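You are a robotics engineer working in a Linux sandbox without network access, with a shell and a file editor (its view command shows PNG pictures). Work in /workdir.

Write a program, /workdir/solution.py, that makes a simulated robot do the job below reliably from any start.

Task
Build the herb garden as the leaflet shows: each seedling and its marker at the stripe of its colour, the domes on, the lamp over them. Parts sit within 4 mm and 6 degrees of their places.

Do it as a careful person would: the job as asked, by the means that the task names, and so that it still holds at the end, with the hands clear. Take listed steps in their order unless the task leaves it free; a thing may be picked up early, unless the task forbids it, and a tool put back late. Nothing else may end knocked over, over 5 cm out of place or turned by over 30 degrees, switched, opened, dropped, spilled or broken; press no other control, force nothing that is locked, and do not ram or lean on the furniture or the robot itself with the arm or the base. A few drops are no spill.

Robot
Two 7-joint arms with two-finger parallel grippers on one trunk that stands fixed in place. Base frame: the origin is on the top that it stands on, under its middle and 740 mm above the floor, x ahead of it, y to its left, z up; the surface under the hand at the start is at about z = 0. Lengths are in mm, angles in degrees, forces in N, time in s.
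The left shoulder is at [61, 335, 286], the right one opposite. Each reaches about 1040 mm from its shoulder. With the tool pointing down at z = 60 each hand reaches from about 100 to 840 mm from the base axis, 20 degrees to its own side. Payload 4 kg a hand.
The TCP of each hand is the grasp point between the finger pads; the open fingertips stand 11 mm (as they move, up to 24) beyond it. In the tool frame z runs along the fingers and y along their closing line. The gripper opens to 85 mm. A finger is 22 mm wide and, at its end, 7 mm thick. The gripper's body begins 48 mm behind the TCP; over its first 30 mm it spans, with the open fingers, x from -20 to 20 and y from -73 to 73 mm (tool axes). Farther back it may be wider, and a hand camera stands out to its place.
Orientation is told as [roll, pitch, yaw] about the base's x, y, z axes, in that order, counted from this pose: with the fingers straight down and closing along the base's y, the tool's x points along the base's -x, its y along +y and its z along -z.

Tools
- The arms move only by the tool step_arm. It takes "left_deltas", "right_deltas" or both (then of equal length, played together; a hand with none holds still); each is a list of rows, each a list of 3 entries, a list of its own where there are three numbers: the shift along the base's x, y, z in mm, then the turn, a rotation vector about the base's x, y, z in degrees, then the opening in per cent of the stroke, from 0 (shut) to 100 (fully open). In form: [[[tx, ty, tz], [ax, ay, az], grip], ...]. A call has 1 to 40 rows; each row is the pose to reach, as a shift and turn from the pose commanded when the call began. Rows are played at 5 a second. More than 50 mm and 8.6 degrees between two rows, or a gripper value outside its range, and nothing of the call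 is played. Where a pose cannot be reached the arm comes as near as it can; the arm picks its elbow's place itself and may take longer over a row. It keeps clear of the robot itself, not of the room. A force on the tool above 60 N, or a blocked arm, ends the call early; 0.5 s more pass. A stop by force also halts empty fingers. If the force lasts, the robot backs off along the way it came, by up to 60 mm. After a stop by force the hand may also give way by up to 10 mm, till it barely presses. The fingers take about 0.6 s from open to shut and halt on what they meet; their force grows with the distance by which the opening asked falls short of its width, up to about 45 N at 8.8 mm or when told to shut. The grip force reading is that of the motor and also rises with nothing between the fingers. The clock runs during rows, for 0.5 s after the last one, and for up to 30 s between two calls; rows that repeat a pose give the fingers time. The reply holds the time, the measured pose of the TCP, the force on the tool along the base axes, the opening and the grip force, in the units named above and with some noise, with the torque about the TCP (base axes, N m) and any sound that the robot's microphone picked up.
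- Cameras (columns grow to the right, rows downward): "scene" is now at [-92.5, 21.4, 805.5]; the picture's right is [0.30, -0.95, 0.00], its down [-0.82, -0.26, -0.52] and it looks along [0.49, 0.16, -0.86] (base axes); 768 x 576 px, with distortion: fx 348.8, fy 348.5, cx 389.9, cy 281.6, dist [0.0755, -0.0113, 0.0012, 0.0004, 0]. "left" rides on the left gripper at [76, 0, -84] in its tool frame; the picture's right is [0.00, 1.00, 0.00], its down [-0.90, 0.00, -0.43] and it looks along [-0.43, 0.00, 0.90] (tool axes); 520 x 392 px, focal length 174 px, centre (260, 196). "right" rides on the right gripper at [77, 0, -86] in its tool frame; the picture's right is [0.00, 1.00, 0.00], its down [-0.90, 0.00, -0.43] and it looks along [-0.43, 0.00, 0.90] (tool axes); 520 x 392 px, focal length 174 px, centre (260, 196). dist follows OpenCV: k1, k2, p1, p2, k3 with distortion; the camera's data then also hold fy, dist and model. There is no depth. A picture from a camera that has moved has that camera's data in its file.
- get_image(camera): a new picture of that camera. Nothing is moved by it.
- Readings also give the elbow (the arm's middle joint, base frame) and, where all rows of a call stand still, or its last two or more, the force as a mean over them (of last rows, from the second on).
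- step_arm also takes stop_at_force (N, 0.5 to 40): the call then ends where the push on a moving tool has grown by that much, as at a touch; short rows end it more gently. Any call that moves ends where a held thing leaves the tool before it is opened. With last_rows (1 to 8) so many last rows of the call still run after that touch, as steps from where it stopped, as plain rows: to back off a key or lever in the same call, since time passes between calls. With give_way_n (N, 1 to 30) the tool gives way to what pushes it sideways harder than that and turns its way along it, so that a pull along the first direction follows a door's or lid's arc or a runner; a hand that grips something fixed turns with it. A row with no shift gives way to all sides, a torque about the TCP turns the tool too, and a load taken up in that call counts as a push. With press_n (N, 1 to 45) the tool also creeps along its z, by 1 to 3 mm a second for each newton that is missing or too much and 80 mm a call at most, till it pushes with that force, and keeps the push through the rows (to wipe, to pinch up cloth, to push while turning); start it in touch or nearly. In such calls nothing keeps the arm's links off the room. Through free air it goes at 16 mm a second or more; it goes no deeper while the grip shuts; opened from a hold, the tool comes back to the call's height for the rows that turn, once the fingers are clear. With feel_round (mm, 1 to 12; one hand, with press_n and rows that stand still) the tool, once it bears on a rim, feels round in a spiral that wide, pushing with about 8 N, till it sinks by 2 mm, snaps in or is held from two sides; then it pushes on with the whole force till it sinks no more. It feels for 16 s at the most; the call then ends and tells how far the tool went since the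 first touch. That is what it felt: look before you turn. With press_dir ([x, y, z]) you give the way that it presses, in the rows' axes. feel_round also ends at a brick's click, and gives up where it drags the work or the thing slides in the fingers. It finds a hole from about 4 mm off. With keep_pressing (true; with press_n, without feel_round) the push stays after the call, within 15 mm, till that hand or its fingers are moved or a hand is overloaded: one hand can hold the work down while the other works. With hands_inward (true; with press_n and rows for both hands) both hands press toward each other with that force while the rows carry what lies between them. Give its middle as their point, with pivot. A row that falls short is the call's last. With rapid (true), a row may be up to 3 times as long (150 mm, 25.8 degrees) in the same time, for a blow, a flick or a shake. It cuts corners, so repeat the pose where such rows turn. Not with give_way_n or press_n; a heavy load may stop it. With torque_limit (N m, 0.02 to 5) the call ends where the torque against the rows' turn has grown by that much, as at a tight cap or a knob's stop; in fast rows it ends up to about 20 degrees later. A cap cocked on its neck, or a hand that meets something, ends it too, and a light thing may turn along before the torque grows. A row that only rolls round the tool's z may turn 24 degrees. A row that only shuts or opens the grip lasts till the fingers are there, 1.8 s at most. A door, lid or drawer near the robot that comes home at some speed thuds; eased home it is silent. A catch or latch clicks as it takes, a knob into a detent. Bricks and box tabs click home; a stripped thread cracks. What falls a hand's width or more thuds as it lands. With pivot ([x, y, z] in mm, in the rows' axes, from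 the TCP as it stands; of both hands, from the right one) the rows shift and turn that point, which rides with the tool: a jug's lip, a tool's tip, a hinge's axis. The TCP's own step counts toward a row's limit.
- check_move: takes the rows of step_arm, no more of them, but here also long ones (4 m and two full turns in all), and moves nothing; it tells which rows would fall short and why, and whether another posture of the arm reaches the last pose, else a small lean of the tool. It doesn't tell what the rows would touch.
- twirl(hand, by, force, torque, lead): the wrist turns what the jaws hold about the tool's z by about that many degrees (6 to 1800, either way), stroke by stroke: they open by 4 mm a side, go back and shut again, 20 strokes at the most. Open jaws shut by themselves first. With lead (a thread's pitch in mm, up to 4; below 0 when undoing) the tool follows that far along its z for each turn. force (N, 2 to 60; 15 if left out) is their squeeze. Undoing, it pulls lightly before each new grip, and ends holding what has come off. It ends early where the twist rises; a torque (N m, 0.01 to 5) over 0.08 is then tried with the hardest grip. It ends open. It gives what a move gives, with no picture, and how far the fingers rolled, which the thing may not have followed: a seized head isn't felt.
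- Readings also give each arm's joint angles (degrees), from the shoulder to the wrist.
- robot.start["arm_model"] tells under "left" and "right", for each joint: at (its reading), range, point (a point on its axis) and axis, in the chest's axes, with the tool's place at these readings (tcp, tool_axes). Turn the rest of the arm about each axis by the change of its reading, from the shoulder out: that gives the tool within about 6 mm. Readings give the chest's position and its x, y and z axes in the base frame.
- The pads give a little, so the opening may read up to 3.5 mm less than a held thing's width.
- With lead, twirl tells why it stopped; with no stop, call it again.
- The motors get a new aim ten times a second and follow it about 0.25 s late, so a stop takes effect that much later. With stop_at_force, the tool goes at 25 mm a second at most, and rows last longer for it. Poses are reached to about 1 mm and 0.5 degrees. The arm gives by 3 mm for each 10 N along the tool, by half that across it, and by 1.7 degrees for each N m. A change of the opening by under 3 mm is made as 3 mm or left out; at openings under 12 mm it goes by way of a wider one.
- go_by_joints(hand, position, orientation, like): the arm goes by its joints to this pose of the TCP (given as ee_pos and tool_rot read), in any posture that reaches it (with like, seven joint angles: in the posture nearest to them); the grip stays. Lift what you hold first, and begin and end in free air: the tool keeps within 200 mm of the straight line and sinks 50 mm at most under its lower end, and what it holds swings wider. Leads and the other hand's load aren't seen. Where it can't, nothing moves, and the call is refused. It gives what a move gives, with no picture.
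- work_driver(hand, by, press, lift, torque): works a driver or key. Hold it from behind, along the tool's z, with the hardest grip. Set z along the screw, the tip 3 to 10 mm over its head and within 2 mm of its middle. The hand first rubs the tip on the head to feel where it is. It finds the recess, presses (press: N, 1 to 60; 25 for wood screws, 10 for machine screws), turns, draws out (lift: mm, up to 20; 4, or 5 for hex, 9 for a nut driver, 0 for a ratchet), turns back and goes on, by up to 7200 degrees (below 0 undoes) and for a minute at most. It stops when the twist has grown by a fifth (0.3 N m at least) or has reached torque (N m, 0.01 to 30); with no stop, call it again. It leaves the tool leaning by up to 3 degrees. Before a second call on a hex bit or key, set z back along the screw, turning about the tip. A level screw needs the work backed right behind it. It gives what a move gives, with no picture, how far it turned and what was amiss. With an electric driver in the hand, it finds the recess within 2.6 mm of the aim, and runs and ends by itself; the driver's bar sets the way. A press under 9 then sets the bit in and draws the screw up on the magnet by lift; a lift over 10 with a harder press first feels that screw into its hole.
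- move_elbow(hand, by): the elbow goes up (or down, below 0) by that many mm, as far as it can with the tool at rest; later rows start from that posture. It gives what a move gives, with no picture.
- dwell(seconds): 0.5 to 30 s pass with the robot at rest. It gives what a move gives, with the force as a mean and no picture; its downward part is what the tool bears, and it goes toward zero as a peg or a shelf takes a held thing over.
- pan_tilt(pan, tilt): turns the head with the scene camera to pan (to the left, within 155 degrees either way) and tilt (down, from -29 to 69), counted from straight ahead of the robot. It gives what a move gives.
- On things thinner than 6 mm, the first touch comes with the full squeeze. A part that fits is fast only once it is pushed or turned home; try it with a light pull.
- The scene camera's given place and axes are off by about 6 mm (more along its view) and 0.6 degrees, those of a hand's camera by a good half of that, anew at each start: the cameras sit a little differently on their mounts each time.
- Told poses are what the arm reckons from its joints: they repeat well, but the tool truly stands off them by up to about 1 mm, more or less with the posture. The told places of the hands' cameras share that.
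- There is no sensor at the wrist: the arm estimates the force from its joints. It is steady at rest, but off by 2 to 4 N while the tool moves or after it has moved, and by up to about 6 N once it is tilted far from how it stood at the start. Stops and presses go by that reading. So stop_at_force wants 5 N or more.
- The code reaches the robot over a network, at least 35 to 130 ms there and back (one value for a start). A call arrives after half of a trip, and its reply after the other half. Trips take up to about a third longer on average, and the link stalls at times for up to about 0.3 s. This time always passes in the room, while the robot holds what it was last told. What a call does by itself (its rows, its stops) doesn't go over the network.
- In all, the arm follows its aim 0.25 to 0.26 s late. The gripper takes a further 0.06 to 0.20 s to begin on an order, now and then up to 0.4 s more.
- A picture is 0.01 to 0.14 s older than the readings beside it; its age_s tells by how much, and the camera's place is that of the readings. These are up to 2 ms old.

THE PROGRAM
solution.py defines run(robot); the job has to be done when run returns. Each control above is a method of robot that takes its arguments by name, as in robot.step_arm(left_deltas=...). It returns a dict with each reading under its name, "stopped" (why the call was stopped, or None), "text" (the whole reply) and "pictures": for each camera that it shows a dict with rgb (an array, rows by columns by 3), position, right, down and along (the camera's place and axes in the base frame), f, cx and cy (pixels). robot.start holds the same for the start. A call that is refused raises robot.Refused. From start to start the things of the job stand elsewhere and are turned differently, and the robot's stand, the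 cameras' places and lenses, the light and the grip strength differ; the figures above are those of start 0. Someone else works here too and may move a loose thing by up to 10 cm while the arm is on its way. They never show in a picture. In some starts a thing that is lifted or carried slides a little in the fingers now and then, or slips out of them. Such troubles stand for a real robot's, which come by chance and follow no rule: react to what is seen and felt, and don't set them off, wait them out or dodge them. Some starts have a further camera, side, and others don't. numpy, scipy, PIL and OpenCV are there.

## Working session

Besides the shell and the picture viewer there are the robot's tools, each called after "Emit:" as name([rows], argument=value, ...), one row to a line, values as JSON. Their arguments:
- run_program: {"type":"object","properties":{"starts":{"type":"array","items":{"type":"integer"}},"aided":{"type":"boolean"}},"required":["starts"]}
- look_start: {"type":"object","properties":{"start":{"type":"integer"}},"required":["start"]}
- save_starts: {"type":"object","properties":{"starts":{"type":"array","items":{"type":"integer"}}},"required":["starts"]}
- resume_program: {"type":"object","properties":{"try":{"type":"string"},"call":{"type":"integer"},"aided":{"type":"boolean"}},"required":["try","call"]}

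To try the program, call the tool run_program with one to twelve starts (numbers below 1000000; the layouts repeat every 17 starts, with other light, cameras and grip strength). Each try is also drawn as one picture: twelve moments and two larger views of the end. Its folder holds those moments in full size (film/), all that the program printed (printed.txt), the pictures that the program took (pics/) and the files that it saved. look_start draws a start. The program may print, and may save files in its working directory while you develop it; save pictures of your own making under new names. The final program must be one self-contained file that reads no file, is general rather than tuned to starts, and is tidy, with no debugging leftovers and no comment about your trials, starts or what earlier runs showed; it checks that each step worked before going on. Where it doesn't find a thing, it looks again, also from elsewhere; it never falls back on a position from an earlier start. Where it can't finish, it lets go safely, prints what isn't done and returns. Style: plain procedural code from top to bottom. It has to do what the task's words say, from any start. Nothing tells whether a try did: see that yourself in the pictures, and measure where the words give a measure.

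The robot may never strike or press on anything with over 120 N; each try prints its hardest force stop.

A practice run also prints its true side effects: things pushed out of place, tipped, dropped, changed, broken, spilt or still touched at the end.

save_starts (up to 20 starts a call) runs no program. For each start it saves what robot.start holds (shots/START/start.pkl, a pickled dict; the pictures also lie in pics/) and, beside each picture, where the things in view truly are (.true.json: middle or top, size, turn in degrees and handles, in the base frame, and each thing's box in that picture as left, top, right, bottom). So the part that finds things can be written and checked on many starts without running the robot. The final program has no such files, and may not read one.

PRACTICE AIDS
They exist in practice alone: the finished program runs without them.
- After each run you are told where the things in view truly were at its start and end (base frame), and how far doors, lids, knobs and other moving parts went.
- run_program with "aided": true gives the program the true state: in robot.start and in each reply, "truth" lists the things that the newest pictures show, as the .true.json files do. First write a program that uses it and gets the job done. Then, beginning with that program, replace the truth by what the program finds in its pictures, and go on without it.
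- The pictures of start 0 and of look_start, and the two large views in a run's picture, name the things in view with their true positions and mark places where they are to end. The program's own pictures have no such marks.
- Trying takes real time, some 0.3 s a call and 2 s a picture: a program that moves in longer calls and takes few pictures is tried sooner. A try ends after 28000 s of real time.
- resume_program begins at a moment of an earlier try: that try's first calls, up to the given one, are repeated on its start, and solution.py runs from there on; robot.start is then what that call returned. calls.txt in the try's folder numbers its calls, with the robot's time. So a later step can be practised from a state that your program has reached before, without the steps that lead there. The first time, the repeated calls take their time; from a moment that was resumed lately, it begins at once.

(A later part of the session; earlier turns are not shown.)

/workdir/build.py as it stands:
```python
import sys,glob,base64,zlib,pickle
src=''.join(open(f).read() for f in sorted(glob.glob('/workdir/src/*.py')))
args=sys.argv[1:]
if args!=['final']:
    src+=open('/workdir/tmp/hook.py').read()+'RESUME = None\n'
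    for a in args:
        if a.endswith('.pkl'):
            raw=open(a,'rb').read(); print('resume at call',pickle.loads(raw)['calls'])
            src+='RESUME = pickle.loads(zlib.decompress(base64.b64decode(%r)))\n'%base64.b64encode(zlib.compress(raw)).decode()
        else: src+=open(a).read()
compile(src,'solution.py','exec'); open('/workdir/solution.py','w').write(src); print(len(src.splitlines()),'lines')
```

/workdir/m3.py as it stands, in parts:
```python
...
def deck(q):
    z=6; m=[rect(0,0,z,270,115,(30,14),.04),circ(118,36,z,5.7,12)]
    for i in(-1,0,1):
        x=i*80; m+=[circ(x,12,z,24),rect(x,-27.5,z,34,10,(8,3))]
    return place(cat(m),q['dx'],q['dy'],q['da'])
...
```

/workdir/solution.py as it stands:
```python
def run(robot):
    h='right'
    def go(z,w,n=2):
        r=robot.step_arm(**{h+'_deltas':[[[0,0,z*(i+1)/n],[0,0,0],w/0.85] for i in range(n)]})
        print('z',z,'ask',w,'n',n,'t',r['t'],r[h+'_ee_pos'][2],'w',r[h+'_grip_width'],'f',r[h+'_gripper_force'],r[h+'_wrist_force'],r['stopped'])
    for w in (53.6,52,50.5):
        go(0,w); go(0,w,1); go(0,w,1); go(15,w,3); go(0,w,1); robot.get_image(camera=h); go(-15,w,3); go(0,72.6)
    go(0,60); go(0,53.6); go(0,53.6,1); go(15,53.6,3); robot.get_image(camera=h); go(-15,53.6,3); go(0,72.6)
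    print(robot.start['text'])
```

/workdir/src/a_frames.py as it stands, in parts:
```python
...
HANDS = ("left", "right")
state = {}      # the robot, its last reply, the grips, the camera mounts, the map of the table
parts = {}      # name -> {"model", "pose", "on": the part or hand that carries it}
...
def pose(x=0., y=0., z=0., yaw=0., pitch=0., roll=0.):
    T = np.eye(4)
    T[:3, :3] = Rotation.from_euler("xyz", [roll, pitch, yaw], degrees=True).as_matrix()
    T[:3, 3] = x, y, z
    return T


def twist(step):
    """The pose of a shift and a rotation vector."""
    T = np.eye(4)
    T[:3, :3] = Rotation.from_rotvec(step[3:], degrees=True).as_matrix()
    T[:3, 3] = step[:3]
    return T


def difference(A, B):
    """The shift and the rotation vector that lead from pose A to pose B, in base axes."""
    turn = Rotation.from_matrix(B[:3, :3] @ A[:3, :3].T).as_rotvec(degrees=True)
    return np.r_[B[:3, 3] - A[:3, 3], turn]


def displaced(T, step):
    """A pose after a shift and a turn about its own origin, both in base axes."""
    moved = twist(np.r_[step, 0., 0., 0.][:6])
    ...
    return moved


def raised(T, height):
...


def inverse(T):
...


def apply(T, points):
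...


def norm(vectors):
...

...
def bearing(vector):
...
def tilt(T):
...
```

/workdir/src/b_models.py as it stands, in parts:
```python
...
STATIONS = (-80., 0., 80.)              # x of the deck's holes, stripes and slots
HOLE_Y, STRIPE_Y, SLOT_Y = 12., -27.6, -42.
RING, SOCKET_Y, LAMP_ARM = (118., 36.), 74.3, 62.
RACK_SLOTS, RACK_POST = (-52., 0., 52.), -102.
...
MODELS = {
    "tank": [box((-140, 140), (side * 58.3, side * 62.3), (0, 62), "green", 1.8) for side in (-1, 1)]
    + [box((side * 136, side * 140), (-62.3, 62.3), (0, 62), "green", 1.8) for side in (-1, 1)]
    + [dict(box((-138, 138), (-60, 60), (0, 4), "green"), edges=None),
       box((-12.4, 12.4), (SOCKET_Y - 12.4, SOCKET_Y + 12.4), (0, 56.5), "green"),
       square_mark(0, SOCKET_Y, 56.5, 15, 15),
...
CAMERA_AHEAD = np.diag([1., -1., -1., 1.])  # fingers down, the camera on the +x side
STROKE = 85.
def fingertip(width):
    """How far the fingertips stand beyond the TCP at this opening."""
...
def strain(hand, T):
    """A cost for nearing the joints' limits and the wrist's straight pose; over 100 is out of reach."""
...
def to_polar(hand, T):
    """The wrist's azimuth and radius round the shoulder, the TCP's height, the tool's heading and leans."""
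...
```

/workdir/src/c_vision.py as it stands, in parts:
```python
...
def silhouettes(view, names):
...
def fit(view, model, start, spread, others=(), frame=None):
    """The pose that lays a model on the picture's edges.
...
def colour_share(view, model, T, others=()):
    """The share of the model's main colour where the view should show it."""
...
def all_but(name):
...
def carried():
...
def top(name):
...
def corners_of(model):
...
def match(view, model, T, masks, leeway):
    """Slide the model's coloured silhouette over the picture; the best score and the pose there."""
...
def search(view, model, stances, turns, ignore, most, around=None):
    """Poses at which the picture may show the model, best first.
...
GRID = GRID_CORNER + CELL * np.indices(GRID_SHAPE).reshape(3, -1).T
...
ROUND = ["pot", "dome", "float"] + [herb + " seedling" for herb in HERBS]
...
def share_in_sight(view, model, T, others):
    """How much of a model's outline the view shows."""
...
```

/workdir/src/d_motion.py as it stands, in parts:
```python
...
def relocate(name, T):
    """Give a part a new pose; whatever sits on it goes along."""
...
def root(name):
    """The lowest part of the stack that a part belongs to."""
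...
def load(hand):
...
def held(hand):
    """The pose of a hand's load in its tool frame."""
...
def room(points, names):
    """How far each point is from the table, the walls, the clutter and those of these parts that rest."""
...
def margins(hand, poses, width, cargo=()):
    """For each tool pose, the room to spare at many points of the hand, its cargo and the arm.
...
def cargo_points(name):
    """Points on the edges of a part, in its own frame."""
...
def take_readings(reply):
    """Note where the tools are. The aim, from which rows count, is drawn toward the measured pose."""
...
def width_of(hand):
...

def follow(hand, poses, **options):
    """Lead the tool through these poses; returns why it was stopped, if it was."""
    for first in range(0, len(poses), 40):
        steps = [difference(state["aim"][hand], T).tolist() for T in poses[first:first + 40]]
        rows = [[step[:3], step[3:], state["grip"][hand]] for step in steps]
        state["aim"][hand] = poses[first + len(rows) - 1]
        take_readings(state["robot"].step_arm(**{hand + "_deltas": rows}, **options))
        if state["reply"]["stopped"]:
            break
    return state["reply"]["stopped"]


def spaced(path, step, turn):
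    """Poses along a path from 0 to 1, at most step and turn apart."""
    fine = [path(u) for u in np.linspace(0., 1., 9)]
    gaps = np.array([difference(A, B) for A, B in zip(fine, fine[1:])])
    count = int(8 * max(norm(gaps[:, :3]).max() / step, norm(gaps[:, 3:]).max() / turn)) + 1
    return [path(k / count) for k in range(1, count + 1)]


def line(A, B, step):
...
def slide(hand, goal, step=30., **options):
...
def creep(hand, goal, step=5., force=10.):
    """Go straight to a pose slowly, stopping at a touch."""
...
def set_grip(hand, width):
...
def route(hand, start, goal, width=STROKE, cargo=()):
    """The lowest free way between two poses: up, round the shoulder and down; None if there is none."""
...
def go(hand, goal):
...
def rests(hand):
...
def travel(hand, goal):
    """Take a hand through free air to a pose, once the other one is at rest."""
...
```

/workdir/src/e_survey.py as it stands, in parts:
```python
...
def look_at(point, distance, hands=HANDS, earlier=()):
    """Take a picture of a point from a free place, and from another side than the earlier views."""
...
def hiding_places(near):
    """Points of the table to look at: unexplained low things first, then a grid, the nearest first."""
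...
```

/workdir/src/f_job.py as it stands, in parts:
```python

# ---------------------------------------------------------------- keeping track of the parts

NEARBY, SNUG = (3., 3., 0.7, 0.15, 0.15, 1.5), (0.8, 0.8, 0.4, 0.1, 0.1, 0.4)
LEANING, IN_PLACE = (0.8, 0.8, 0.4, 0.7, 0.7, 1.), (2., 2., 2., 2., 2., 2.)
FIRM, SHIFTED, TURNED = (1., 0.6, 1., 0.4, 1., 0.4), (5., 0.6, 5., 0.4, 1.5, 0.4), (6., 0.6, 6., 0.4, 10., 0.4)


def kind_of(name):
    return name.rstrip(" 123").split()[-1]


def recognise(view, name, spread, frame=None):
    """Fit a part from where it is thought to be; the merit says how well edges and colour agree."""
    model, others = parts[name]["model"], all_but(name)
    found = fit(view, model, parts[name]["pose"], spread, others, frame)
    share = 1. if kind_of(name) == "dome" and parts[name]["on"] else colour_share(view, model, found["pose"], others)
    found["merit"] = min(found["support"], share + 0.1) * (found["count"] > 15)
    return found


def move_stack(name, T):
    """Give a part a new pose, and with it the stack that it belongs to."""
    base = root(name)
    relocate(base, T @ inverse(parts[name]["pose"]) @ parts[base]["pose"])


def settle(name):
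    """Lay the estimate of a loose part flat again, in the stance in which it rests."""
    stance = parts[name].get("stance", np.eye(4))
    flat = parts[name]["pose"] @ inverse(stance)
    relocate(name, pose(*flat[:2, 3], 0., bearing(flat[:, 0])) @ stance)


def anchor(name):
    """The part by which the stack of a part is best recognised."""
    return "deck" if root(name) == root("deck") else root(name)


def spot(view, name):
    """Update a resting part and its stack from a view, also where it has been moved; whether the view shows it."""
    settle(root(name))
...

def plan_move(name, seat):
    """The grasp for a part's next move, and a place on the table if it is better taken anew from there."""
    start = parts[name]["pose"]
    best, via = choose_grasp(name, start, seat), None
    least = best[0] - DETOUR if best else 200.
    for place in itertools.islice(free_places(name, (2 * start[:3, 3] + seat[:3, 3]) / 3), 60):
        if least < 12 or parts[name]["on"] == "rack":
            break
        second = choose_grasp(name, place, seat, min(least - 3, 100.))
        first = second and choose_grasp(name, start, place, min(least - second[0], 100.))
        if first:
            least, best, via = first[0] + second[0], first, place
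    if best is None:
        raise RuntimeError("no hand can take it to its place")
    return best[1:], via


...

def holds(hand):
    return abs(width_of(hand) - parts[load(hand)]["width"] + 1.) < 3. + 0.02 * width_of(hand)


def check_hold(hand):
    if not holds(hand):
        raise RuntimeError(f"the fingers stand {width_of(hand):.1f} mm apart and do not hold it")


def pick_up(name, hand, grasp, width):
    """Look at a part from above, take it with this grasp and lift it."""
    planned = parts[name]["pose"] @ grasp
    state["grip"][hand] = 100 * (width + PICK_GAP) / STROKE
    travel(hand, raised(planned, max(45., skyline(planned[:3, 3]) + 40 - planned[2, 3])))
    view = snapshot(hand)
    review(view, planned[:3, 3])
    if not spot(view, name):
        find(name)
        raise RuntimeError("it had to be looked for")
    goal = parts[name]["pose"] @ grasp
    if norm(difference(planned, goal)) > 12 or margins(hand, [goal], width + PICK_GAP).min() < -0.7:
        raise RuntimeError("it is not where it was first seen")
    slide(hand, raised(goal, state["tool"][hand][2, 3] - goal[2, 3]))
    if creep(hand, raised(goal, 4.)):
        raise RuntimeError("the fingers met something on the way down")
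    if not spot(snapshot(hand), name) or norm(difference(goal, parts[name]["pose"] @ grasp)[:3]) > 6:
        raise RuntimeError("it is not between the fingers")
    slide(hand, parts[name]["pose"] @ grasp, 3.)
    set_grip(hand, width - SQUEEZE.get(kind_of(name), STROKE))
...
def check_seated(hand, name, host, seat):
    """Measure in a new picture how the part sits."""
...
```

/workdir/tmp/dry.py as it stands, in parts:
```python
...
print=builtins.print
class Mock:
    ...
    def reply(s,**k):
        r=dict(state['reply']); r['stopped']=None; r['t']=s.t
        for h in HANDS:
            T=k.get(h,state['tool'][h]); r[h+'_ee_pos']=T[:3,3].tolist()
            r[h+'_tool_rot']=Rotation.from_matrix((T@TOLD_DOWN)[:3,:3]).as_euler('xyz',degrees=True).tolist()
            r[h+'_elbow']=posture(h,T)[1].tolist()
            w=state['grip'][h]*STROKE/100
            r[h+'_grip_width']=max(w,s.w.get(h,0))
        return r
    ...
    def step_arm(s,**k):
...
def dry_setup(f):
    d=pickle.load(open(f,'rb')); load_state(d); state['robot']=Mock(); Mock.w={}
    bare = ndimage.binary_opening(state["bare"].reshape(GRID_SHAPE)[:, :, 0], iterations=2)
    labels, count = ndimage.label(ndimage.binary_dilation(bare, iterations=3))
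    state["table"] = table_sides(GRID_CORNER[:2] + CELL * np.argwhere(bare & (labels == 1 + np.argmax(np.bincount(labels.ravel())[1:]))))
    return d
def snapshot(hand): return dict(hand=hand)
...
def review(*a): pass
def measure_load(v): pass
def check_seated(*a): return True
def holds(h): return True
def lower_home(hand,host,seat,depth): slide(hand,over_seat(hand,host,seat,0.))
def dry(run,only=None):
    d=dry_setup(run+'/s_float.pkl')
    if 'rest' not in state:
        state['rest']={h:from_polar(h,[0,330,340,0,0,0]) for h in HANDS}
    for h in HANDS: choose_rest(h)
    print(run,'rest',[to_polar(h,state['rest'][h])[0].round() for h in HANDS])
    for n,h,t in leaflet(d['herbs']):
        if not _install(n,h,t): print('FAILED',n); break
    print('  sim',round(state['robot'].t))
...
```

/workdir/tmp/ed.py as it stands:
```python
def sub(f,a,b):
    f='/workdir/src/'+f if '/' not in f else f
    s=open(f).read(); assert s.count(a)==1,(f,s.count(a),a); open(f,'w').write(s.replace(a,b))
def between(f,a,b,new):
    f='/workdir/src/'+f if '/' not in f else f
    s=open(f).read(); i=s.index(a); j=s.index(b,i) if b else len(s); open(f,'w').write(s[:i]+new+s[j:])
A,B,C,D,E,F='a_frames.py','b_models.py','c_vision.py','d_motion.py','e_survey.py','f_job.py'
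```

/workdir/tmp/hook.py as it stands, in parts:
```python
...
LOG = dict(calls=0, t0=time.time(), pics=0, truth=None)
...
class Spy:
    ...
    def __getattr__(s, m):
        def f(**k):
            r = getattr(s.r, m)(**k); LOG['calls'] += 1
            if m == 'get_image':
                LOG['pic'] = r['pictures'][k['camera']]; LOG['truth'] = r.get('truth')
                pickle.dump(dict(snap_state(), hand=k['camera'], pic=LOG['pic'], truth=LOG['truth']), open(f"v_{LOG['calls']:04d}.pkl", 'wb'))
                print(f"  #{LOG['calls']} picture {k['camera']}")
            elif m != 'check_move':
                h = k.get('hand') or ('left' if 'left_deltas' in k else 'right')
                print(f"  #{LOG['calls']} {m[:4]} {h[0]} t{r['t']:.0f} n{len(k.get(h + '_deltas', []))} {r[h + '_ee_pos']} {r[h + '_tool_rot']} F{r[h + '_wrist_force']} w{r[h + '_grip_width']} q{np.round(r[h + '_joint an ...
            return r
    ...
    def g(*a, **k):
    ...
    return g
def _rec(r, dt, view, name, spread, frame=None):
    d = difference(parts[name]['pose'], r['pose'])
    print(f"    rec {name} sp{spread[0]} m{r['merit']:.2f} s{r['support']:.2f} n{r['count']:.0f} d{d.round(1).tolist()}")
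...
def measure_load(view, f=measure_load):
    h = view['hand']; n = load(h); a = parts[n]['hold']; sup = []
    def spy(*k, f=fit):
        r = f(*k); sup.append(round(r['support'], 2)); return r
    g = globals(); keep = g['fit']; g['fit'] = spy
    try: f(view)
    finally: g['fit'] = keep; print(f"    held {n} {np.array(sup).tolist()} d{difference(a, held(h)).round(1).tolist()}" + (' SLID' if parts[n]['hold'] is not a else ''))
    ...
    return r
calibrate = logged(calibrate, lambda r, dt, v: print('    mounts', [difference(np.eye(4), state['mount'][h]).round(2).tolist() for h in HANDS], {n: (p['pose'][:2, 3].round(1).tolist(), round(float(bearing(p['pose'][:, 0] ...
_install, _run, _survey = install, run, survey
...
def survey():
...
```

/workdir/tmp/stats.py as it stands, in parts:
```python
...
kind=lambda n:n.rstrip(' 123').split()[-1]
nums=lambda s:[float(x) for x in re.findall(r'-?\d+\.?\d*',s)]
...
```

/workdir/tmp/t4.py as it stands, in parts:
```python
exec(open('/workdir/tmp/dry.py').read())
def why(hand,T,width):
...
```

```bash
cd /workdir && python3 - <<'E'
exec(open('tmp/ed.py').read())
between(D,'def follow(','def spaced','''def holds(hand):
    return state["reply"][hand + "_gripper_force"] > 1.3 and width_of(hand) > 2.2


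def mark_lost(name):
    parts[name].update(on=None, lost=True)


def follow(hand, poses, **options):
    """Lead the tool through these poses; returns why it was stopped, if it was."""
    while poses:
        steps = [difference(state["aim"][hand], T).tolist() for T in poses[:40]]
        rows, done = [[step[:3], step[3:], state["grip"][hand]] for step in steps], len(steps)
        state["aim"][hand] = poses[done - 1]
        take_readings(state["robot"].step_arm(**{hand + "_deltas": rows}, **options))
        stopped = state["reply"]["stopped"]
        if load(hand) and not holds(hand):
            mark_lost(load(hand))
            raise RuntimeError("it has slipped out of the fingers")
        if stopped and "left the tool" not in stopped:
            return stopped
        if stopped:     # the fingers still hold what they should
            done = 1 + np.argmin([norm(difference(state["tool"][hand], T)) for T in poses[:done]])
        poses = poses[done:]
    return None


''')
open('src/f_job.py','w').write('''

# ---------------------------------------------------------------- keeping track of the parts

# How far a pose may be off: on the table, in a stack, in its seat and in the fingers.
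NEARBY, ASTRAY = (3., 3., 0.7, 0.15, 0.15, 1.5), (6., 6., 0.7, 0.15, 0.15, 4.)
SNUG, LEANING = (0.8, 0.8, 0.4, 0.1, 0.1, 0.4), (0.8, 0.8, 0.4, 0.7, 0.7, 1.)
IN_PLACE, ASKEW = (2., 2., 2., 2., 2., 2.), (5., 5., 6., 7., 7., 4.)
FIRM, SHIFTED, TURNED = (1., 0.6, 1., 0.4, 1., 0.4), (5., 0.6, 5., 0.4, 1.5, 0.4), (6., 0.6, 6., 0.4, 10., 0.4)
# The tilts at which a part that has fallen can come to rest.
TIPPED = {"float": (90., 98.8), "pot": (76.2, 180.), "seedling": (82.4, 90.), "marker": (96.,), "dome": (90., 180.),
          "post": (90.,)}


def kind_of(name):
    return name.rstrip(" 123").split()[-1]


def stances(name):
    """The poses in which a part can rest at the origin, the upright one first."""
    tipped = [pose(pitch=angle) @ pose(yaw=90. * (kind_of(name) == "marker")) for angle in TIPPED.get(kind_of(name), ())]
    return [np.eye(4)] + [raised(T, -apply(T, corners_of(parts[name]["model"]))[:, 2].min()) for T in tipped]


def stance_at(name, T):
    return min(stances(name), key=lambda stance: abs(tilt(stance) - tilt(T)))


def recognise(view, name, spread):
    """Fit a part from where it is thought to be; the merit says how well edges and colour agree."""
    model, others = parts[name]["model"], all_but(name)
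    found = fit(view, model, parts[name]["pose"], spread, others)
    by_edges = kind_of(name) in ("dome", "float") and parts[name]["on"]
    share = 1. if by_edges else colour_share(view, model, found["pose"], others)
    found["merit"] = min(found["support"], share + 0.1) * (found["count"] > 15)
    return found


def move_stack(name, T):
    """Give a part a new pose, and with it the stack that it belongs to."""
    base = root(name)
    relocate(base, T @ inverse(parts[name]["pose"]) @ parts[base]["pose"])


def settle(name):
    """Lay the estimate of a loose part flat again, in the stance in which it rests."""
    stance = stance_at(name, parts[name]["pose"])
    flat = parts[name]["pose"] @ inverse(stance)
    relocate(name, pose(*flat[:2, 3], 0., bearing(flat[:, 0])) @ stance)


def anchor(name):
    """The part by which the stack of a part is best recognised."""
    return "deck" if root(name) == root("deck") else root(name)


def strangers(name):
    return [other for other in parts if root(other) != root(name)]


def seek(view, name):
    """Fits of a part wherever a search of the view suggests it; a lost part may lie anywhere and anyhow."""
    before, lost, fits = parts[name]["pose"], parts[name].get("lost"), []
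    ignore, around = silhouettes(view, strangers(name)), None if lost else (before[:3, 3], 250.)
    for stance in stances(name) if lost else [before]:
        turns = 1 if name.rstrip(" 123") in ROUND and abs(stance[2, 2]) > 0.99 else 20
        for _, T in search(view, parts[name]["model"], [stance], turns, ignore, 3, around):
            move_stack(name, T)
            move_stack(name, recognise(view, name, ASTRAY)["pose"])
            fits.append(recognise(view, name, NEARBY))
    move_stack(name, before)
    return fits


def spot(view, name):
    """Update a resting part and its stack from a view, also where it has been moved; whether the view shows it."""
    settle(root(name))
    base = anchor(name)
    best = recognise(view, base, NEARBY)
    if best["merit"] < 0.6 or parts[base].get("lost"):
        elsewhere = [found for found in seek(view, base) if found["merit"] > max(best["merit"] + 0.05, 0.55)]
        best = max(elsewhere, key=lambda found: found["merit"], default=best)
    if best["merit"] < 0.5:
        return False
    move_stack(base, best["pose"])
    parts[base]["lost"] = False
    if name != base:
        found = recognise(view, name, SNUG if name == "tank" else LEANING)
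        if found["merit"] > 0.5:
            relocate(name, found["pose"])
    return True


def review(view, around):
    """Update the loose parts near a point that the view shows well."""
    for name, part in parts.items():
        near = norm(part["pose"][:2, 3] - around[:2]) < 280
        if near and name == anchor(name) and name not in ["robot"] + carried():
            if share_in_sight(view, part["model"], part["pose"], strangers(name)) > 0.7:
                spot(view, name)


def find(name):
    """Look for a part, first where it was and then all over the table."""
    settle(root(name))
    views, last = [], parts[name]["pose"][:3, 3] + [0., 0., 25.]
    for point in [last, last] + hiding_places(last):
        view = look_at(point, 300., earlier=views[-1:])
        if view:
            views.append(view)
            if spot(view, name):
                return
    raise RuntimeError(f"the {name} is nowhere to be seen")


def measure_load(view):
    """Update the pose of the part in the fingers, where it may have slid; whether the view shows it."""
    hand, name = view["hand"], load(view["hand"])
    part, grip = parts[name], view["tool"] @ pose(z=fingertip(width_of(hand)) - 8)
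    narrowing = (width_of(hand) + 0.7) / part["width"] if kind_of(name) in SQUEEZE else 1.
    squeeze = inverse(part["hold"]) @ np.diag([1., narrowing, 1., 1.]) @ part["hold"]
    start, best = view["tool"] @ part["hold"] @ squeeze, None
    for spread in (FIRM, SHIFTED, TURNED):
        found = fit(view, part["model"], start, spread, all_but(name), grip)
        found["hold"] = inverse(view["tool"]) @ found["pose"] @ inverse(squeeze)
        if best is None or (best["support"] < 0.75 and found["support"] > best["support"] + 0.15):
            part["hold"], best = part["hold"] if best is None else found["hold"], found
    relocate(name, state["tool"][hand] @ best["hold"])
    return best["support"] > 0.35


# ---------------------------------------------------------------- choosing a grasp

# Where the fingertips meet a standing part, its width there and the sides on which the camera may stand.
ALL_ROUND = range(0, 360, 15)
GRIPS = {
    "float": [((0, 0, 60), 7., ALL_ROUND)],
    "deck": [((x, -34, 8), 6., (90, 270)) for x in (40, -40)],
    "pot": [((0, 0, 42.5), 47., ALL_ROUND)],
    "seedling": [((0, 0, 49), 38., ALL_ROUND)],
    "marker": [((0, 0, 29), 4., (0, 180))],
    "dome": [((0, 0, 22), 56.6, ALL_ROUND)],
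    "post": [((0, 0, 142), 14., (0, 90, 180, 270))],
    "lamp": [((0, LAMP_ARM, 4), 24.8, (90,))] + [((x, 0, 4), 32., (0, 180)) for x in (32, -32)]
    + [((0, LAMP_ARM, 4), 24.8, (270,))],
}
# Where along its axis a part that has tipped over is taken, and its width there.
TIPPED_GRIPS = {"float": (50., 7.), "pot": (39.5, 56.), "seedling": (46., 38.), "marker": (38., 32.4),
                "dome": (22., 56.6), "post": (130., 14.)}
# In how many directions a part fits its place, and how far it goes into it.
WAYS = {"float": 24, "deck": 1, "pot": 24, "seedling": 24, "marker": 2, "dome": 24, "post": 4, "lamp": 1}
DEPTH = {"float": 17., "deck": 30., "pot": 38., "seedling": 48., "marker": 22., "dome": 44., "post": 37., "lamp": 20.}
RACK_SEATS = {"marker": [pose(x, 0., 8.) for x in RACK_SLOTS], "post": [pose(RACK_POST, 0., 6.)]}
LEANS = (0., 15., -15., 30., -30., 37., -37., 45., -45.)
BEST_LEAN = {"marker": 20., "deck": -8.}    # let the camera see under the flange and past the deck
SQUEEZE = {"dome": 3.5, "pot": 7.}          # thin cups would turn oval in the full grip
PICK_GAP, RELEASE_GAP = 16., 10.
DETOUR = 12.                                # the cost of setting a part down on its way


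def grips(name, stance):
    """The grips for a part in this stance, in the frame of the table under it."""
    if tilt(stance) < 10:
        return GRIPS[kind_of(name)]
    along, width = TIPPED_GRIPS[kind_of(name)]
    x, y, z = apply(stance, [0., 0., along])
    return [((x, y, max(z - 10, 1.)), width, ALL_ROUND if tilt(stance) > 170 else (0, 180))]


def grasp_pose(grip, width, heading, lean):
    """The tool's pose for a grip; a leaning pad meets the part near its lower corner."""
    shift = 6 * np.clip(lean / 25, -1, 1)
    rise = (11 - abs(shift)) * abs(np.sin(np.radians(lean)))
    return pose(grip[0], grip[1], grip[2] + rise, heading, lean) @ CAMERA_AHEAD @ pose(-shift, 0., -fingertip(width))


def awkwardness(hand, T, width):
    """A cost for coming straight down to a pose; over 100 where it cannot be done."""
    azimuth, radius = to_polar(hand, T)[:2]
    cost = max(strain(hand, T), strain(hand, raised(T, 90.)))
    cost += 0.02 * max(0., radius - 480) + 0.1 * max(0., abs(azimuth) - 55)
    if cost < 100:
        spare = margins(hand, [raised(T, height) for height in (0., 7., 35., 90., 150.)], width).min(1)
        cost += 100 * (spare.min() < 0.3) + 5 * max(0., 7. - spare[1:].min())
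    return cost


def seatings(hand, name, seat, in_hand, width):
    """The cost, the part's turn and the tool's heading for each way to set a part down."""
    options = []
    for turn in np.linspace(0., 360., WAYS[kind_of(name)], endpoint=False):
        T = seat @ pose(yaw=turn) @ inverse(in_hand)
        options.append((awkwardness(hand, T, width + RELEASE_GAP), turn, to_polar(hand, T)[3]))
    return options


def choose_grasp(name, start, seat, least=100.):
    """The cost, hand, grasp and width that serve best at a part's start, on its way and at its seat, or None."""
    best, stance = None, stance_at(name, start)
    for lean, hand, (rank, (grip, width, headings)) in itertools.product(LEANS, HANDS, enumerate(grips(name, stance))):
        ends, now, options = None, to_polar(hand, state["tool"][hand])[3], []
        off = abs(lean - BEST_LEAN.get(kind_of(name), 0.))
        for heading in headings:
            grasp = inverse(stance) @ grasp_pose(grip, width, heading, lean)
            facing = to_polar(hand, start @ grasp)[3]
            cost = 0.15 * off + 0.004 * off ** 2 + rank + rests(hand) + 0.01 * abs(facing - now)
            cost += 3 * sum(norm(difference(tried, start @ grasp)) < 25 for tried in state["tried"])
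            cost += awkwardness(hand, start @ grasp, width + PICK_GAP) if cost < least else 0.
            if cost < least:
                if ends is None or headings is not ALL_ROUND:
                    ends, first = seatings(hand, name, seat, inverse(grasp), width), grasp
                end, turn = min((end + 0.015 * abs(there - facing), turn) for end, turn, there in ends)
                options.append((cost + end, grasp, seat @ pose(yaw=turn) @ first))
        for cost, grasp, end in sorted(options, key=lambda option: option[0])[:3]:
            lifted, cargo = raised(start @ grasp, 70.), apply(inverse(grasp), cargo_points(name))
            if cost < least and route(hand, state["rest"][hand], lifted, width + PICK_GAP):
                if route(hand, lifted, raised(end, 70.), width, cargo):
                    least, best = cost, (cost, hand, grasp, width)
    return best


def stopovers(name, near, stance):
    """Hosts and seats at which a part can be set down for a while; places on the table belong to the robot."""
    others = all_but(name)
    if kind_of(name) in RACK_SEATS:
        return [("rack", seat) for seat in RACK_SEATS[kind_of(name)]
                if all(norm((parts["rack"]["pose"] @ seat - parts[other]["pose"])[:3, 3]) > 5 for other in others)]
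    footprint = apply(stance, cargo_points(name)) * [1, 1, 0] + [0., 0., 25.]
    spots = sorted(itertools.product(np.arange(140., 560., 60.), np.arange(-660., 700., 60.)),
                   key=lambda spot: norm(spot - near[:2]))
    yaws = [0.] if WAYS[kind_of(name)] > 4 and tilt(stance) < 10 else np.arange(0., 360., 45.)
    places = (pose(x, y, 0., yaw) for x, y in spots for yaw in yaws)
    free = (("robot", place @ stance) for place in places if room(apply(place, footprint), others).min() > 24)
    return itertools.islice(free, 60)


def plan_move(name, host, seat):
    """The hand, grasp, width, host and seat of a part's next move: to its place, or to a stopover.

    A part that stands on its head is first laid on its side.
    """
    start, goal = parts[name]["pose"], parts[host]["pose"] @ seat
    best, target, inverted = choose_grasp(name, start, goal), (host, seat), tilt(start) > 170
    least = best[0] - DETOUR if best else 200.
    for stop, place in stopovers(name, (2 * start[:3, 3] + goal[:3, 3]) / 3, stances(name)[int(inverted)]):
        if least < 12 + 15 * (tilt(start) > 45):
            break
        there = parts[stop]["pose"] @ place
        second = [0.] if inverted else choose_grasp(name, there, goal, min(least - 3, 100.))
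        first = second and choose_grasp(name, start, there, min(least - second[0], 100.))
        if first:
            least, best, target = first[0] + second[0], first, (stop, place)
    if best is None:
        raise RuntimeError("no hand can take it to its place")
    return best[1:] + target


# ---------------------------------------------------------------- picking up and setting in

def skyline(point):
    """The height that clears the garden near a point, and all loose parts anywhere."""
    near = norm(point[:2] - parts["tank"]["pose"][:2, 3]) < 300
    return max([85.] + [top(name) for name in parts if near and root(name) == "tank" and name != "post"])


def withdraw(hand, height):
    """Go straight up, gently at first."""
    here = state["aim"][hand]
    follow(hand, line(here, raised(here, 12.), 5.) + line(raised(here, 12.), raised(here, height), 18.))


def look_again(hand, name):
    """Update a part from the camera of the hand that is about to take it."""
    view = snapshot(hand)
    if not spot(view, name):
        parts[anchor(name)]["lost"] = True
        raise RuntimeError("it is no longer where it was")
    return view


def pick_up(name, hand, grasp, width):
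    """Look at a part from above, take it with this grasp and lift it."""
    planned = parts[name]["pose"] @ grasp
    state["tried"].append(planned)
    state["grip"][hand] = min(100., 100 * (width + PICK_GAP) / STROKE)
    travel(hand, raised(planned, max(45., skyline(planned[:3, 3]) + 40 - planned[2, 3])))
    review(look_again(hand, name), planned[:3, 3])
    goal = parts[name]["pose"] @ grasp
    if norm(difference(planned, goal)) > 12 or margins(hand, [goal], width + PICK_GAP).min() < -1:
        raise RuntimeError("it, or something beside it, is not where it was first seen")
    slide(hand, raised(goal, state["tool"][hand][2, 3] - goal[2, 3]))
    if creep(hand, raised(goal, 4.)):
        raise RuntimeError("the fingers met something on the way down")
    look_again(hand, name)
    if norm(difference(goal, parts[name]["pose"] @ grasp)[:3]) > 6:
        raise RuntimeError("it is not between the fingers")
    slide(hand, parts[name]["pose"] @ grasp, 3.)
    set_grip(hand, width - SQUEEZE.get(kind_of(name), STROKE))
    if not holds(hand):
        follow(hand, [state["aim"][hand]] * 2)
    if not holds(hand) or not -6 < width_of(hand) - width < 2.5:
        set_grip(hand, width + PICK_GAP)
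        raise RuntimeError("the fingers did not get hold of it")
    off = difference(np.eye(4), inverse(state["tool"][hand]) @ parts[name]["pose"] @ grasp)
    hold = twist(off * [1, 0, 1, 0, 1, 0]) @ inverse(grasp)
    parts[name].update(on=hand, pose=state["tool"][hand] @ hold, hold=hold, width=width)
    withdraw(hand, 60.)


def take_aim(hand, host):
    """Measure in one picture the load and the part that is to take it; whether that part is seen."""
    view = snapshot(hand)
    if not measure_load(view) and host != "robot":
        raise RuntimeError("it does not sit in the fingers as it should")
    return host == "robot" or spot(view, host)


def over_seat(hand, host, seat, height):
    """The tool's pose at which its load is this high above a seat."""
    return raised(parts[host]["pose"] @ seat, height) @ inverse(held(hand))


def carry_over(hand, host, seat, depth):
    """Bring the load over a seat until a picture from there agrees; returns the seat turned as is handiest."""
    name, farther = load(hand), 0.
    for _ in range(5):
        heading = to_polar(hand, state["tool"][hand])[3]
        options = seatings(hand, name, parts[host]["pose"] @ seat, held(hand), parts[name]["width"])
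        cost, turn, _ = min(options, key=lambda option: option[0] + 0.015 * abs(option[2] - heading))
        if cost >= 100:
            raise RuntimeError("its place cannot be reached with this hold")
        turned = seat @ pose(yaw=turn)
        hover = max(depth + 25, skyline((parts[host]["pose"] @ seat)[:3, 3]) + 18 - (parts[host]["pose"] @ seat)[2, 3])
        planned = over_seat(hand, host, turned, hover + farther)
        travel(hand, planned)
        if not take_aim(hand, host):
            farther += 60.
        elif norm(difference(planned, over_seat(hand, host, turned, hover + farther))) < 12:
            slide(hand, over_seat(hand, host, turned, hover - 10))
            return turned
        if farther > 120:
            break
    parts[anchor(host)]["lost"] = True
    raise RuntimeError(f"the {host} is not where it was")


def corner_first(hand, host, seat):
    """Dip one corner of the deck into the tank, draw it against the walls and level the deck.

    Returns the seat as it then lies, or None if the deck met something.
    """
    corner = pose(-135., -57.5)
    for shift, z, pitch, roll in ((0., 18., 0., 0.), (2.5, 14., 0., 0.), (2.5, 4., -1.9, 4.5), (-1.3, 4., -1.9, 4.5),
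                                  (-1.3, 4., -1.9, 0.), (-1.1, 4., 0., 0.)):
        tipped = seat @ corner @ pose(shift, shift, z, 0., pitch, roll) @ inverse(corner)
        here, goal = state["aim"][hand], over_seat(hand, host, tipped, 0.)
        if follow(hand, spaced(lambda u: displaced(here, u * difference(here, goal)), 2.5, 1.), stop_at_force=8.):
            return None
    return seat @ pose(-0.8, -0.8)


def press_down(hand, host, seat):
    """Lower the load to a touch; whether there was one. A dome slides in the fingers before its touch is felt."""
    if kind_of(load(hand)) == "dome":
        creep(hand, over_seat(hand, host, seat, -3.), 2.5, 7.)
        return True
    return bool(creep(hand, over_seat(hand, host, seat, -8.), 2.5, 7.))


def lower_home(hand, host, seat, depth):
    """Lower the load into its seat. Where it stops too high, lift it, measure anew and try a little aside."""
    name = load(hand)
    for attempt in range(12):
        take_aim(hand, host)
        reach, angle = 0.6 * np.sqrt(max(attempt - 1, 0)), 2.4 * attempt
        tried = seat @ pose(reach * np.cos(angle), reach * np.sin(angle))
        slide(hand, over_seat(hand, host, tried, depth + 3), 3.)
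        if name == "deck" and host == "tank":
            tried = corner_first(hand, host, tried)
        touched = tried is not None and press_down(hand, host, tried)
        height = parts[name]["pose"][2, 3] - (parts[host]["pose"] @ seat)[2, 3]
        if touched and (height < 4 or host == "robot"):
            return
        if 1.5 < abs(height - depth) < 8 and kind_of(name) in RACK_SEATS and host != "rack":
            # The touch tells how far along the camera's line of sight the tip really is.
            sight = parts[name]["pose"][:3, 3] - (state["tool"][hand] @ inverse(state["tool_in_camera"][hand]))[:3, 3]
            relocate(name, displaced(parts[name]["pose"], sight * (depth - height) / sight[2]))
            parts[name]["hold"], height = held(hand), depth
        slide(hand, raised(state["aim"][hand], max(depth - height, 0.) + 7), 4.)
    raise RuntimeError("it does not go into its place")


def set_in(hand, host, seat):
    """Carry the load over its seat, lower it home, let go and rise."""
    name = load(hand)
    depth = DEPTH[kind_of(name)] if host != "robot" else 0.
    turned = carry_over(hand, host, seat, depth)
    if creep(hand, over_seat(hand, host, turned, depth + 7)):
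        raise RuntimeError("it met something above its place")
    lower_home(hand, host, turned, depth)
    parts[name].update(on=host if host != "robot" else None, pose=parts[host]["pose"] @ seat)
    set_grip(hand, parts[name]["width"] + RELEASE_GAP)
    withdraw(hand, 55.)


def sits(view, name, host, seat):
    """Whether a part is in its seat, by this view or by further ones; if not, it is noted as askew or lost."""
    views, askew, expected = [view], None, parts[host]["pose"] @ seat
    while view:
        spot(view, host)
        expected = parts[host]["pose"] @ seat
        relocate(name, expected)
        for spread in (IN_PLACE, ASKEW):
            found = recognise(view, name, spread)
            off = difference(expected, found["pose"])
            if found["merit"] > 0.55 and norm(off[:2]) < 3.5 and abs(off[2]) < 4 and norm(off[3:]) < 5:
                return True
            if found["merit"] > (askew["merit"] if askew else 0.55):
                askew = found
        view = len(views) < 3 and look_at(apply(expected, parts[name]["model"][0]["middle"]), 240., earlier=views)
        views.append(view)
    if askew:
        relocate(name, askew["pose"])
    else:
        mark_lost(name)
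    return False


def put_down(hand):
    """Set the load down at a stopover; failing that, lower it where it is until it rests, and let go."""
    name = load(hand)
    for host, seat in stopovers(name, state["tool"][hand][:3, 3], stance_at(name, parts[name]["pose"])):
        if min(seatings(hand, name, parts[host]["pose"] @ seat, held(hand), parts[name]["width"]))[0] < 100:
            if succeeds(name, set_in, hand, host, seat):
                return
            break
    if load(hand):
        lowest = apply(parts[name]["pose"], cargo_points(name))[:, 2].min()
        creep(hand, raised(state["aim"][hand], -lowest - 3), force=6.)
        mark_lost(name)
        set_grip(hand, width_of(hand) + RELEASE_GAP)
        withdraw(hand, 70.)


def free_hand(hand):
    """After a trouble: rise clear and get rid of the load."""
    if not rests(hand) and state["tool"][hand][2, 3] < 260:
        withdraw(hand, 60.)
    if load(hand):
        put_down(hand)


def succeeds(name, action, *arguments):
    """Carry out an action on a part, and say so if it fails."""
    try:
        action(*arguments)
        return True
    except (RuntimeError, state["robot"].Refused) as trouble:
        print(f"{name}: {trouble}")
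        return False


# ---------------------------------------------------------------- the job

FLOAT_Z, DECK_Z, POT_Z, SEEDLING_Z, MARKER_Z, DOME_Z, POST_Z, LAMP_Z = 8., 52., -32., -28., -16., 9., 20., 170.


def leaflet(herbs):
    """The leaflet's steps: each part, the part that takes it and its pose there."""
    stations = list(enumerate(zip(STATIONS, herbs), 1))
    return ([("float", "tank", pose(*RING, FLOAT_Z)), ("deck", "tank", pose(z=DECK_Z))]
            + [(f"pot {i}", "deck", pose(x, HOLE_Y, POT_Z)) for i, (x, _) in stations]
            + [(herb + " seedling", "deck", pose(x, HOLE_Y, SEEDLING_Z)) for _, (x, herb) in stations]
            + [(herb + " marker", "deck", pose(x, SLOT_Y, MARKER_Z)) for _, (x, herb) in stations]
            + [(f"dome {i}", "deck", pose(x, HOLE_Y, DOME_Z)) for i, (x, _) in stations]
            + [("post", "tank", pose(0., SOCKET_Y, POST_Z)), ("lamp", "post", pose(0., -LAMP_ARM, LAMP_Z))])


def fetch(name, host, seat):
    """Take a part to its seat, by way of stopovers if need be, and make sure that it sits."""
    for lost in [other for other in parts if parts[other].get("lost")]:
        find(lost)
    for _ in range(4):
        hand, grasp, width, stop, place = plan_move(name, host, seat)
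        pick_up(name, hand, grasp, width)
        set_in(hand, stop, place)
        if stop == host:
            if not sits(snapshot(hand), name, host, seat):
                raise RuntimeError("it does not sit right")
            return
    raise RuntimeError("it gets no nearer to its place")


def install(name, host, seat):
    """Do one step of the leaflet, starting it anew after a trouble; whether it is done."""
    state["tried"] = []
    for _ in range(6):
        if succeeds(name, fetch, name, host, seat):
            return True
        for hand in HANDS:
            succeeds(name, free_hand, hand)
    return False


def inspect(steps):
    """Look at the finished garden; the steps whose part is in sight but no longer in its seat."""
    view = look_at(apply(parts["deck"]["pose"], [0., 0., 40.]), 330.)
    shown = [step for step in steps
             if view and share_in_sight(view, parts[step[0]]["model"], parts[step[0]]["pose"], all_but(step[0])) > 0.5]
    return [step for step in shown if not sits(view, *step)]


def build():
    steps = leaflet(survey())
    for number, step in enumerate(steps):
        if not install(*step):
            raise RuntimeError("not done: " + ", ".join(name for name, _, _ in steps[number:]))
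    amiss = [step[0] for step in inspect(steps) if not install(*step)]
    if amiss:
        raise RuntimeError("not in place: " + ", ".join(amiss))


def begin(robot):
    state.update(robot=robot, tool={}, aim={}, rest={}, grip={hand: 100. for hand in HANDS}, calibrated=False,
                 mount={hand: np.eye(4) for hand in HANDS}, offsets={hand: [] for hand in HANDS}, tool_in_camera={},
                 free=np.zeros(len(GRID), bool), bare=np.zeros(len(GRID), bool))
    parts.clear()
    parts["robot"] = dict(model=MODELS["robot"], pose=np.eye(4), on=None)
    take_readings(robot.start)


def run(robot):
    begin(robot)
    if succeeds("The herb garden is not finished", build):
        print("The herb garden is built.")
    if "table" in state:
        for hand in HANDS:
            succeeds(f"The {hand} hand is not at rest", retire, hand)
''')
s=open('tmp/hook.py').read()
i=s.index('def plan_move'); j=s.index('calibrate = logged')
s=s[:i]+'''def plan_move(name, host, seat, f=plan_move):
    t = time.time(); r = h, g, w, stop, via = f(name, host, seat); c = choose_grasp(name, parts[name]['pose'], parts[stop]['pose'] @ via)
    print(f"    grasp {name} c{c[0]:.0f} {h} {to_polar(h, parts[name]['pose'] @ g).round().astype(int).tolist()} at {g[:3, 3].round().astype(int).tolist()} {time.time() - t:.1f}s" + ('' if stop == host else f" VIA {stop} {via[:3, 3].round().tolist()} {bearing(via[:, 0]):.0f} tilt {tilt(via):.0f}"))
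    return r
def press_down(hand, host, seat, f=press_down):
    r = f(hand, host, seat); print('   depth 0', difference(parts[host]['pose'] @ seat, parts[load(hand)]['pose']).round(1), r); return r
def inspect(steps, f=inspect):
    print('== inspect call', LOG['calls']); r = f(steps); RESUME and RESUME['done'].clear(); return r
'''+s[j:]
s=s.replace('''    try: f(view)''','''    try: return f(view)''').replace("def _rec(r, dt, view, name, spread, frame=None):","def _rec(r, dt, view, name, spread):")
s=s.replace("w{r[h + '_grip_width']} q","w{r[h + '_grip_width']} f{r[h + '_gripper_force']} q").replace("[:75]}","[:110]}")
open('tmp/hook.py','w').write(s)
s=open('tmp/dry.py').read()
s=s.replace("def measure_load(v): pass\ndef check_seated(*a): return True","def measure_load(v): return True\ndef sits(*a): return True").replace("            r[h+'_grip_width']=max(w,s.w.get(h,0))","            r[h+'_grip_width']=max(w,s.w.get(h,0)) if w<s.w.get(h,0) else w")
s=s.replace("def dry(run","def pick_up(name,hand,grasp,width,f=pick_up):\n    Mock.w[hand]=width; f(name,hand,grasp,width)\ndef dry(run").replace("Mock.w={}\n","Mock.w={}; state['tried']=[]\n")
open('tmp/dry.py','w').write(s)
s=open('tmp/stats.py').read()
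s=s.replace("""m:=re.match(r'   seated (.*?) ([01]\\.\\d+) \\[(.*)\\]',l): S[kind(m[1])].append([float(m[2])]+nums(m[3]))""","""m:=re.match(r'    rec (.*) sp2.0 m(\\S+) s\\S+ n\\S+ d(.*)',l): S[kind(m[1])+('*' if cur=='inspect' else '')].append([float(m[2])]+nums(m[3]))""")
open('tmp/stats.py','w').write(s)
E
(timeout 550 python3 tmp/dry.py runs/019_start3[4-6] > tmp/o1.txt 2>&1 &  timeout 550 python3 tmp/dry.py runs/019_start{39,45} > tmp/o2.txt 2>&1; wait); cat tmp/o1.txt tmp/o2.txt | grep -vE "grasp .* c1?[0-9] [^V]*$|rest"; python3 build.py
```

```text
    grasp deck c24 left [74, 312, 34, 4, 15, 0] at [40, -37, 34] 26.7s
  sim 390
  sim 416
    grasp deck c22 left [70, 314, 34, 26, 37, 0] at [40, -24, 34] 0.7s
  sim 422
    grasp pot 3 c21 right [-63, 286, 65, 20, 45, 0] at [11, -3, 65] 6.9s
  sim 400
    grasp deck c18 left [71, 281, 35, 15, 15, 0] at [-40, -37, 34] 36.8s VIA robot [260.0, 600.0, 0.0] -90 tilt 0
    grasp basil marker c22 left [-11, 341, 62, -79, 45, 0] at [13, 0, 54] 1.2s
  sim 429
1770 lines
```

```bash
cd /workdir && ls && wc -l solution.py src/*.py && ls runs | tail -5
```

```text
build.py
geo.py
kin.py
m1.py
m2.py
m3.py
m4.py
meas.py
mont.py
pics
rect.py
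runs
shots
solution.py
src
src_bak1
start0
tmp
xlib.py
  1770 solution.py
    83 src/a_frames.py
   225 src/b_models.py
   500 src/c_vision.py
   237 src/d_motion.py
   109 src/e_survey.py
   538 src/f_job.py
  3462 total
019_start42
019_start43
019_start44
019_start45
020_start35
```

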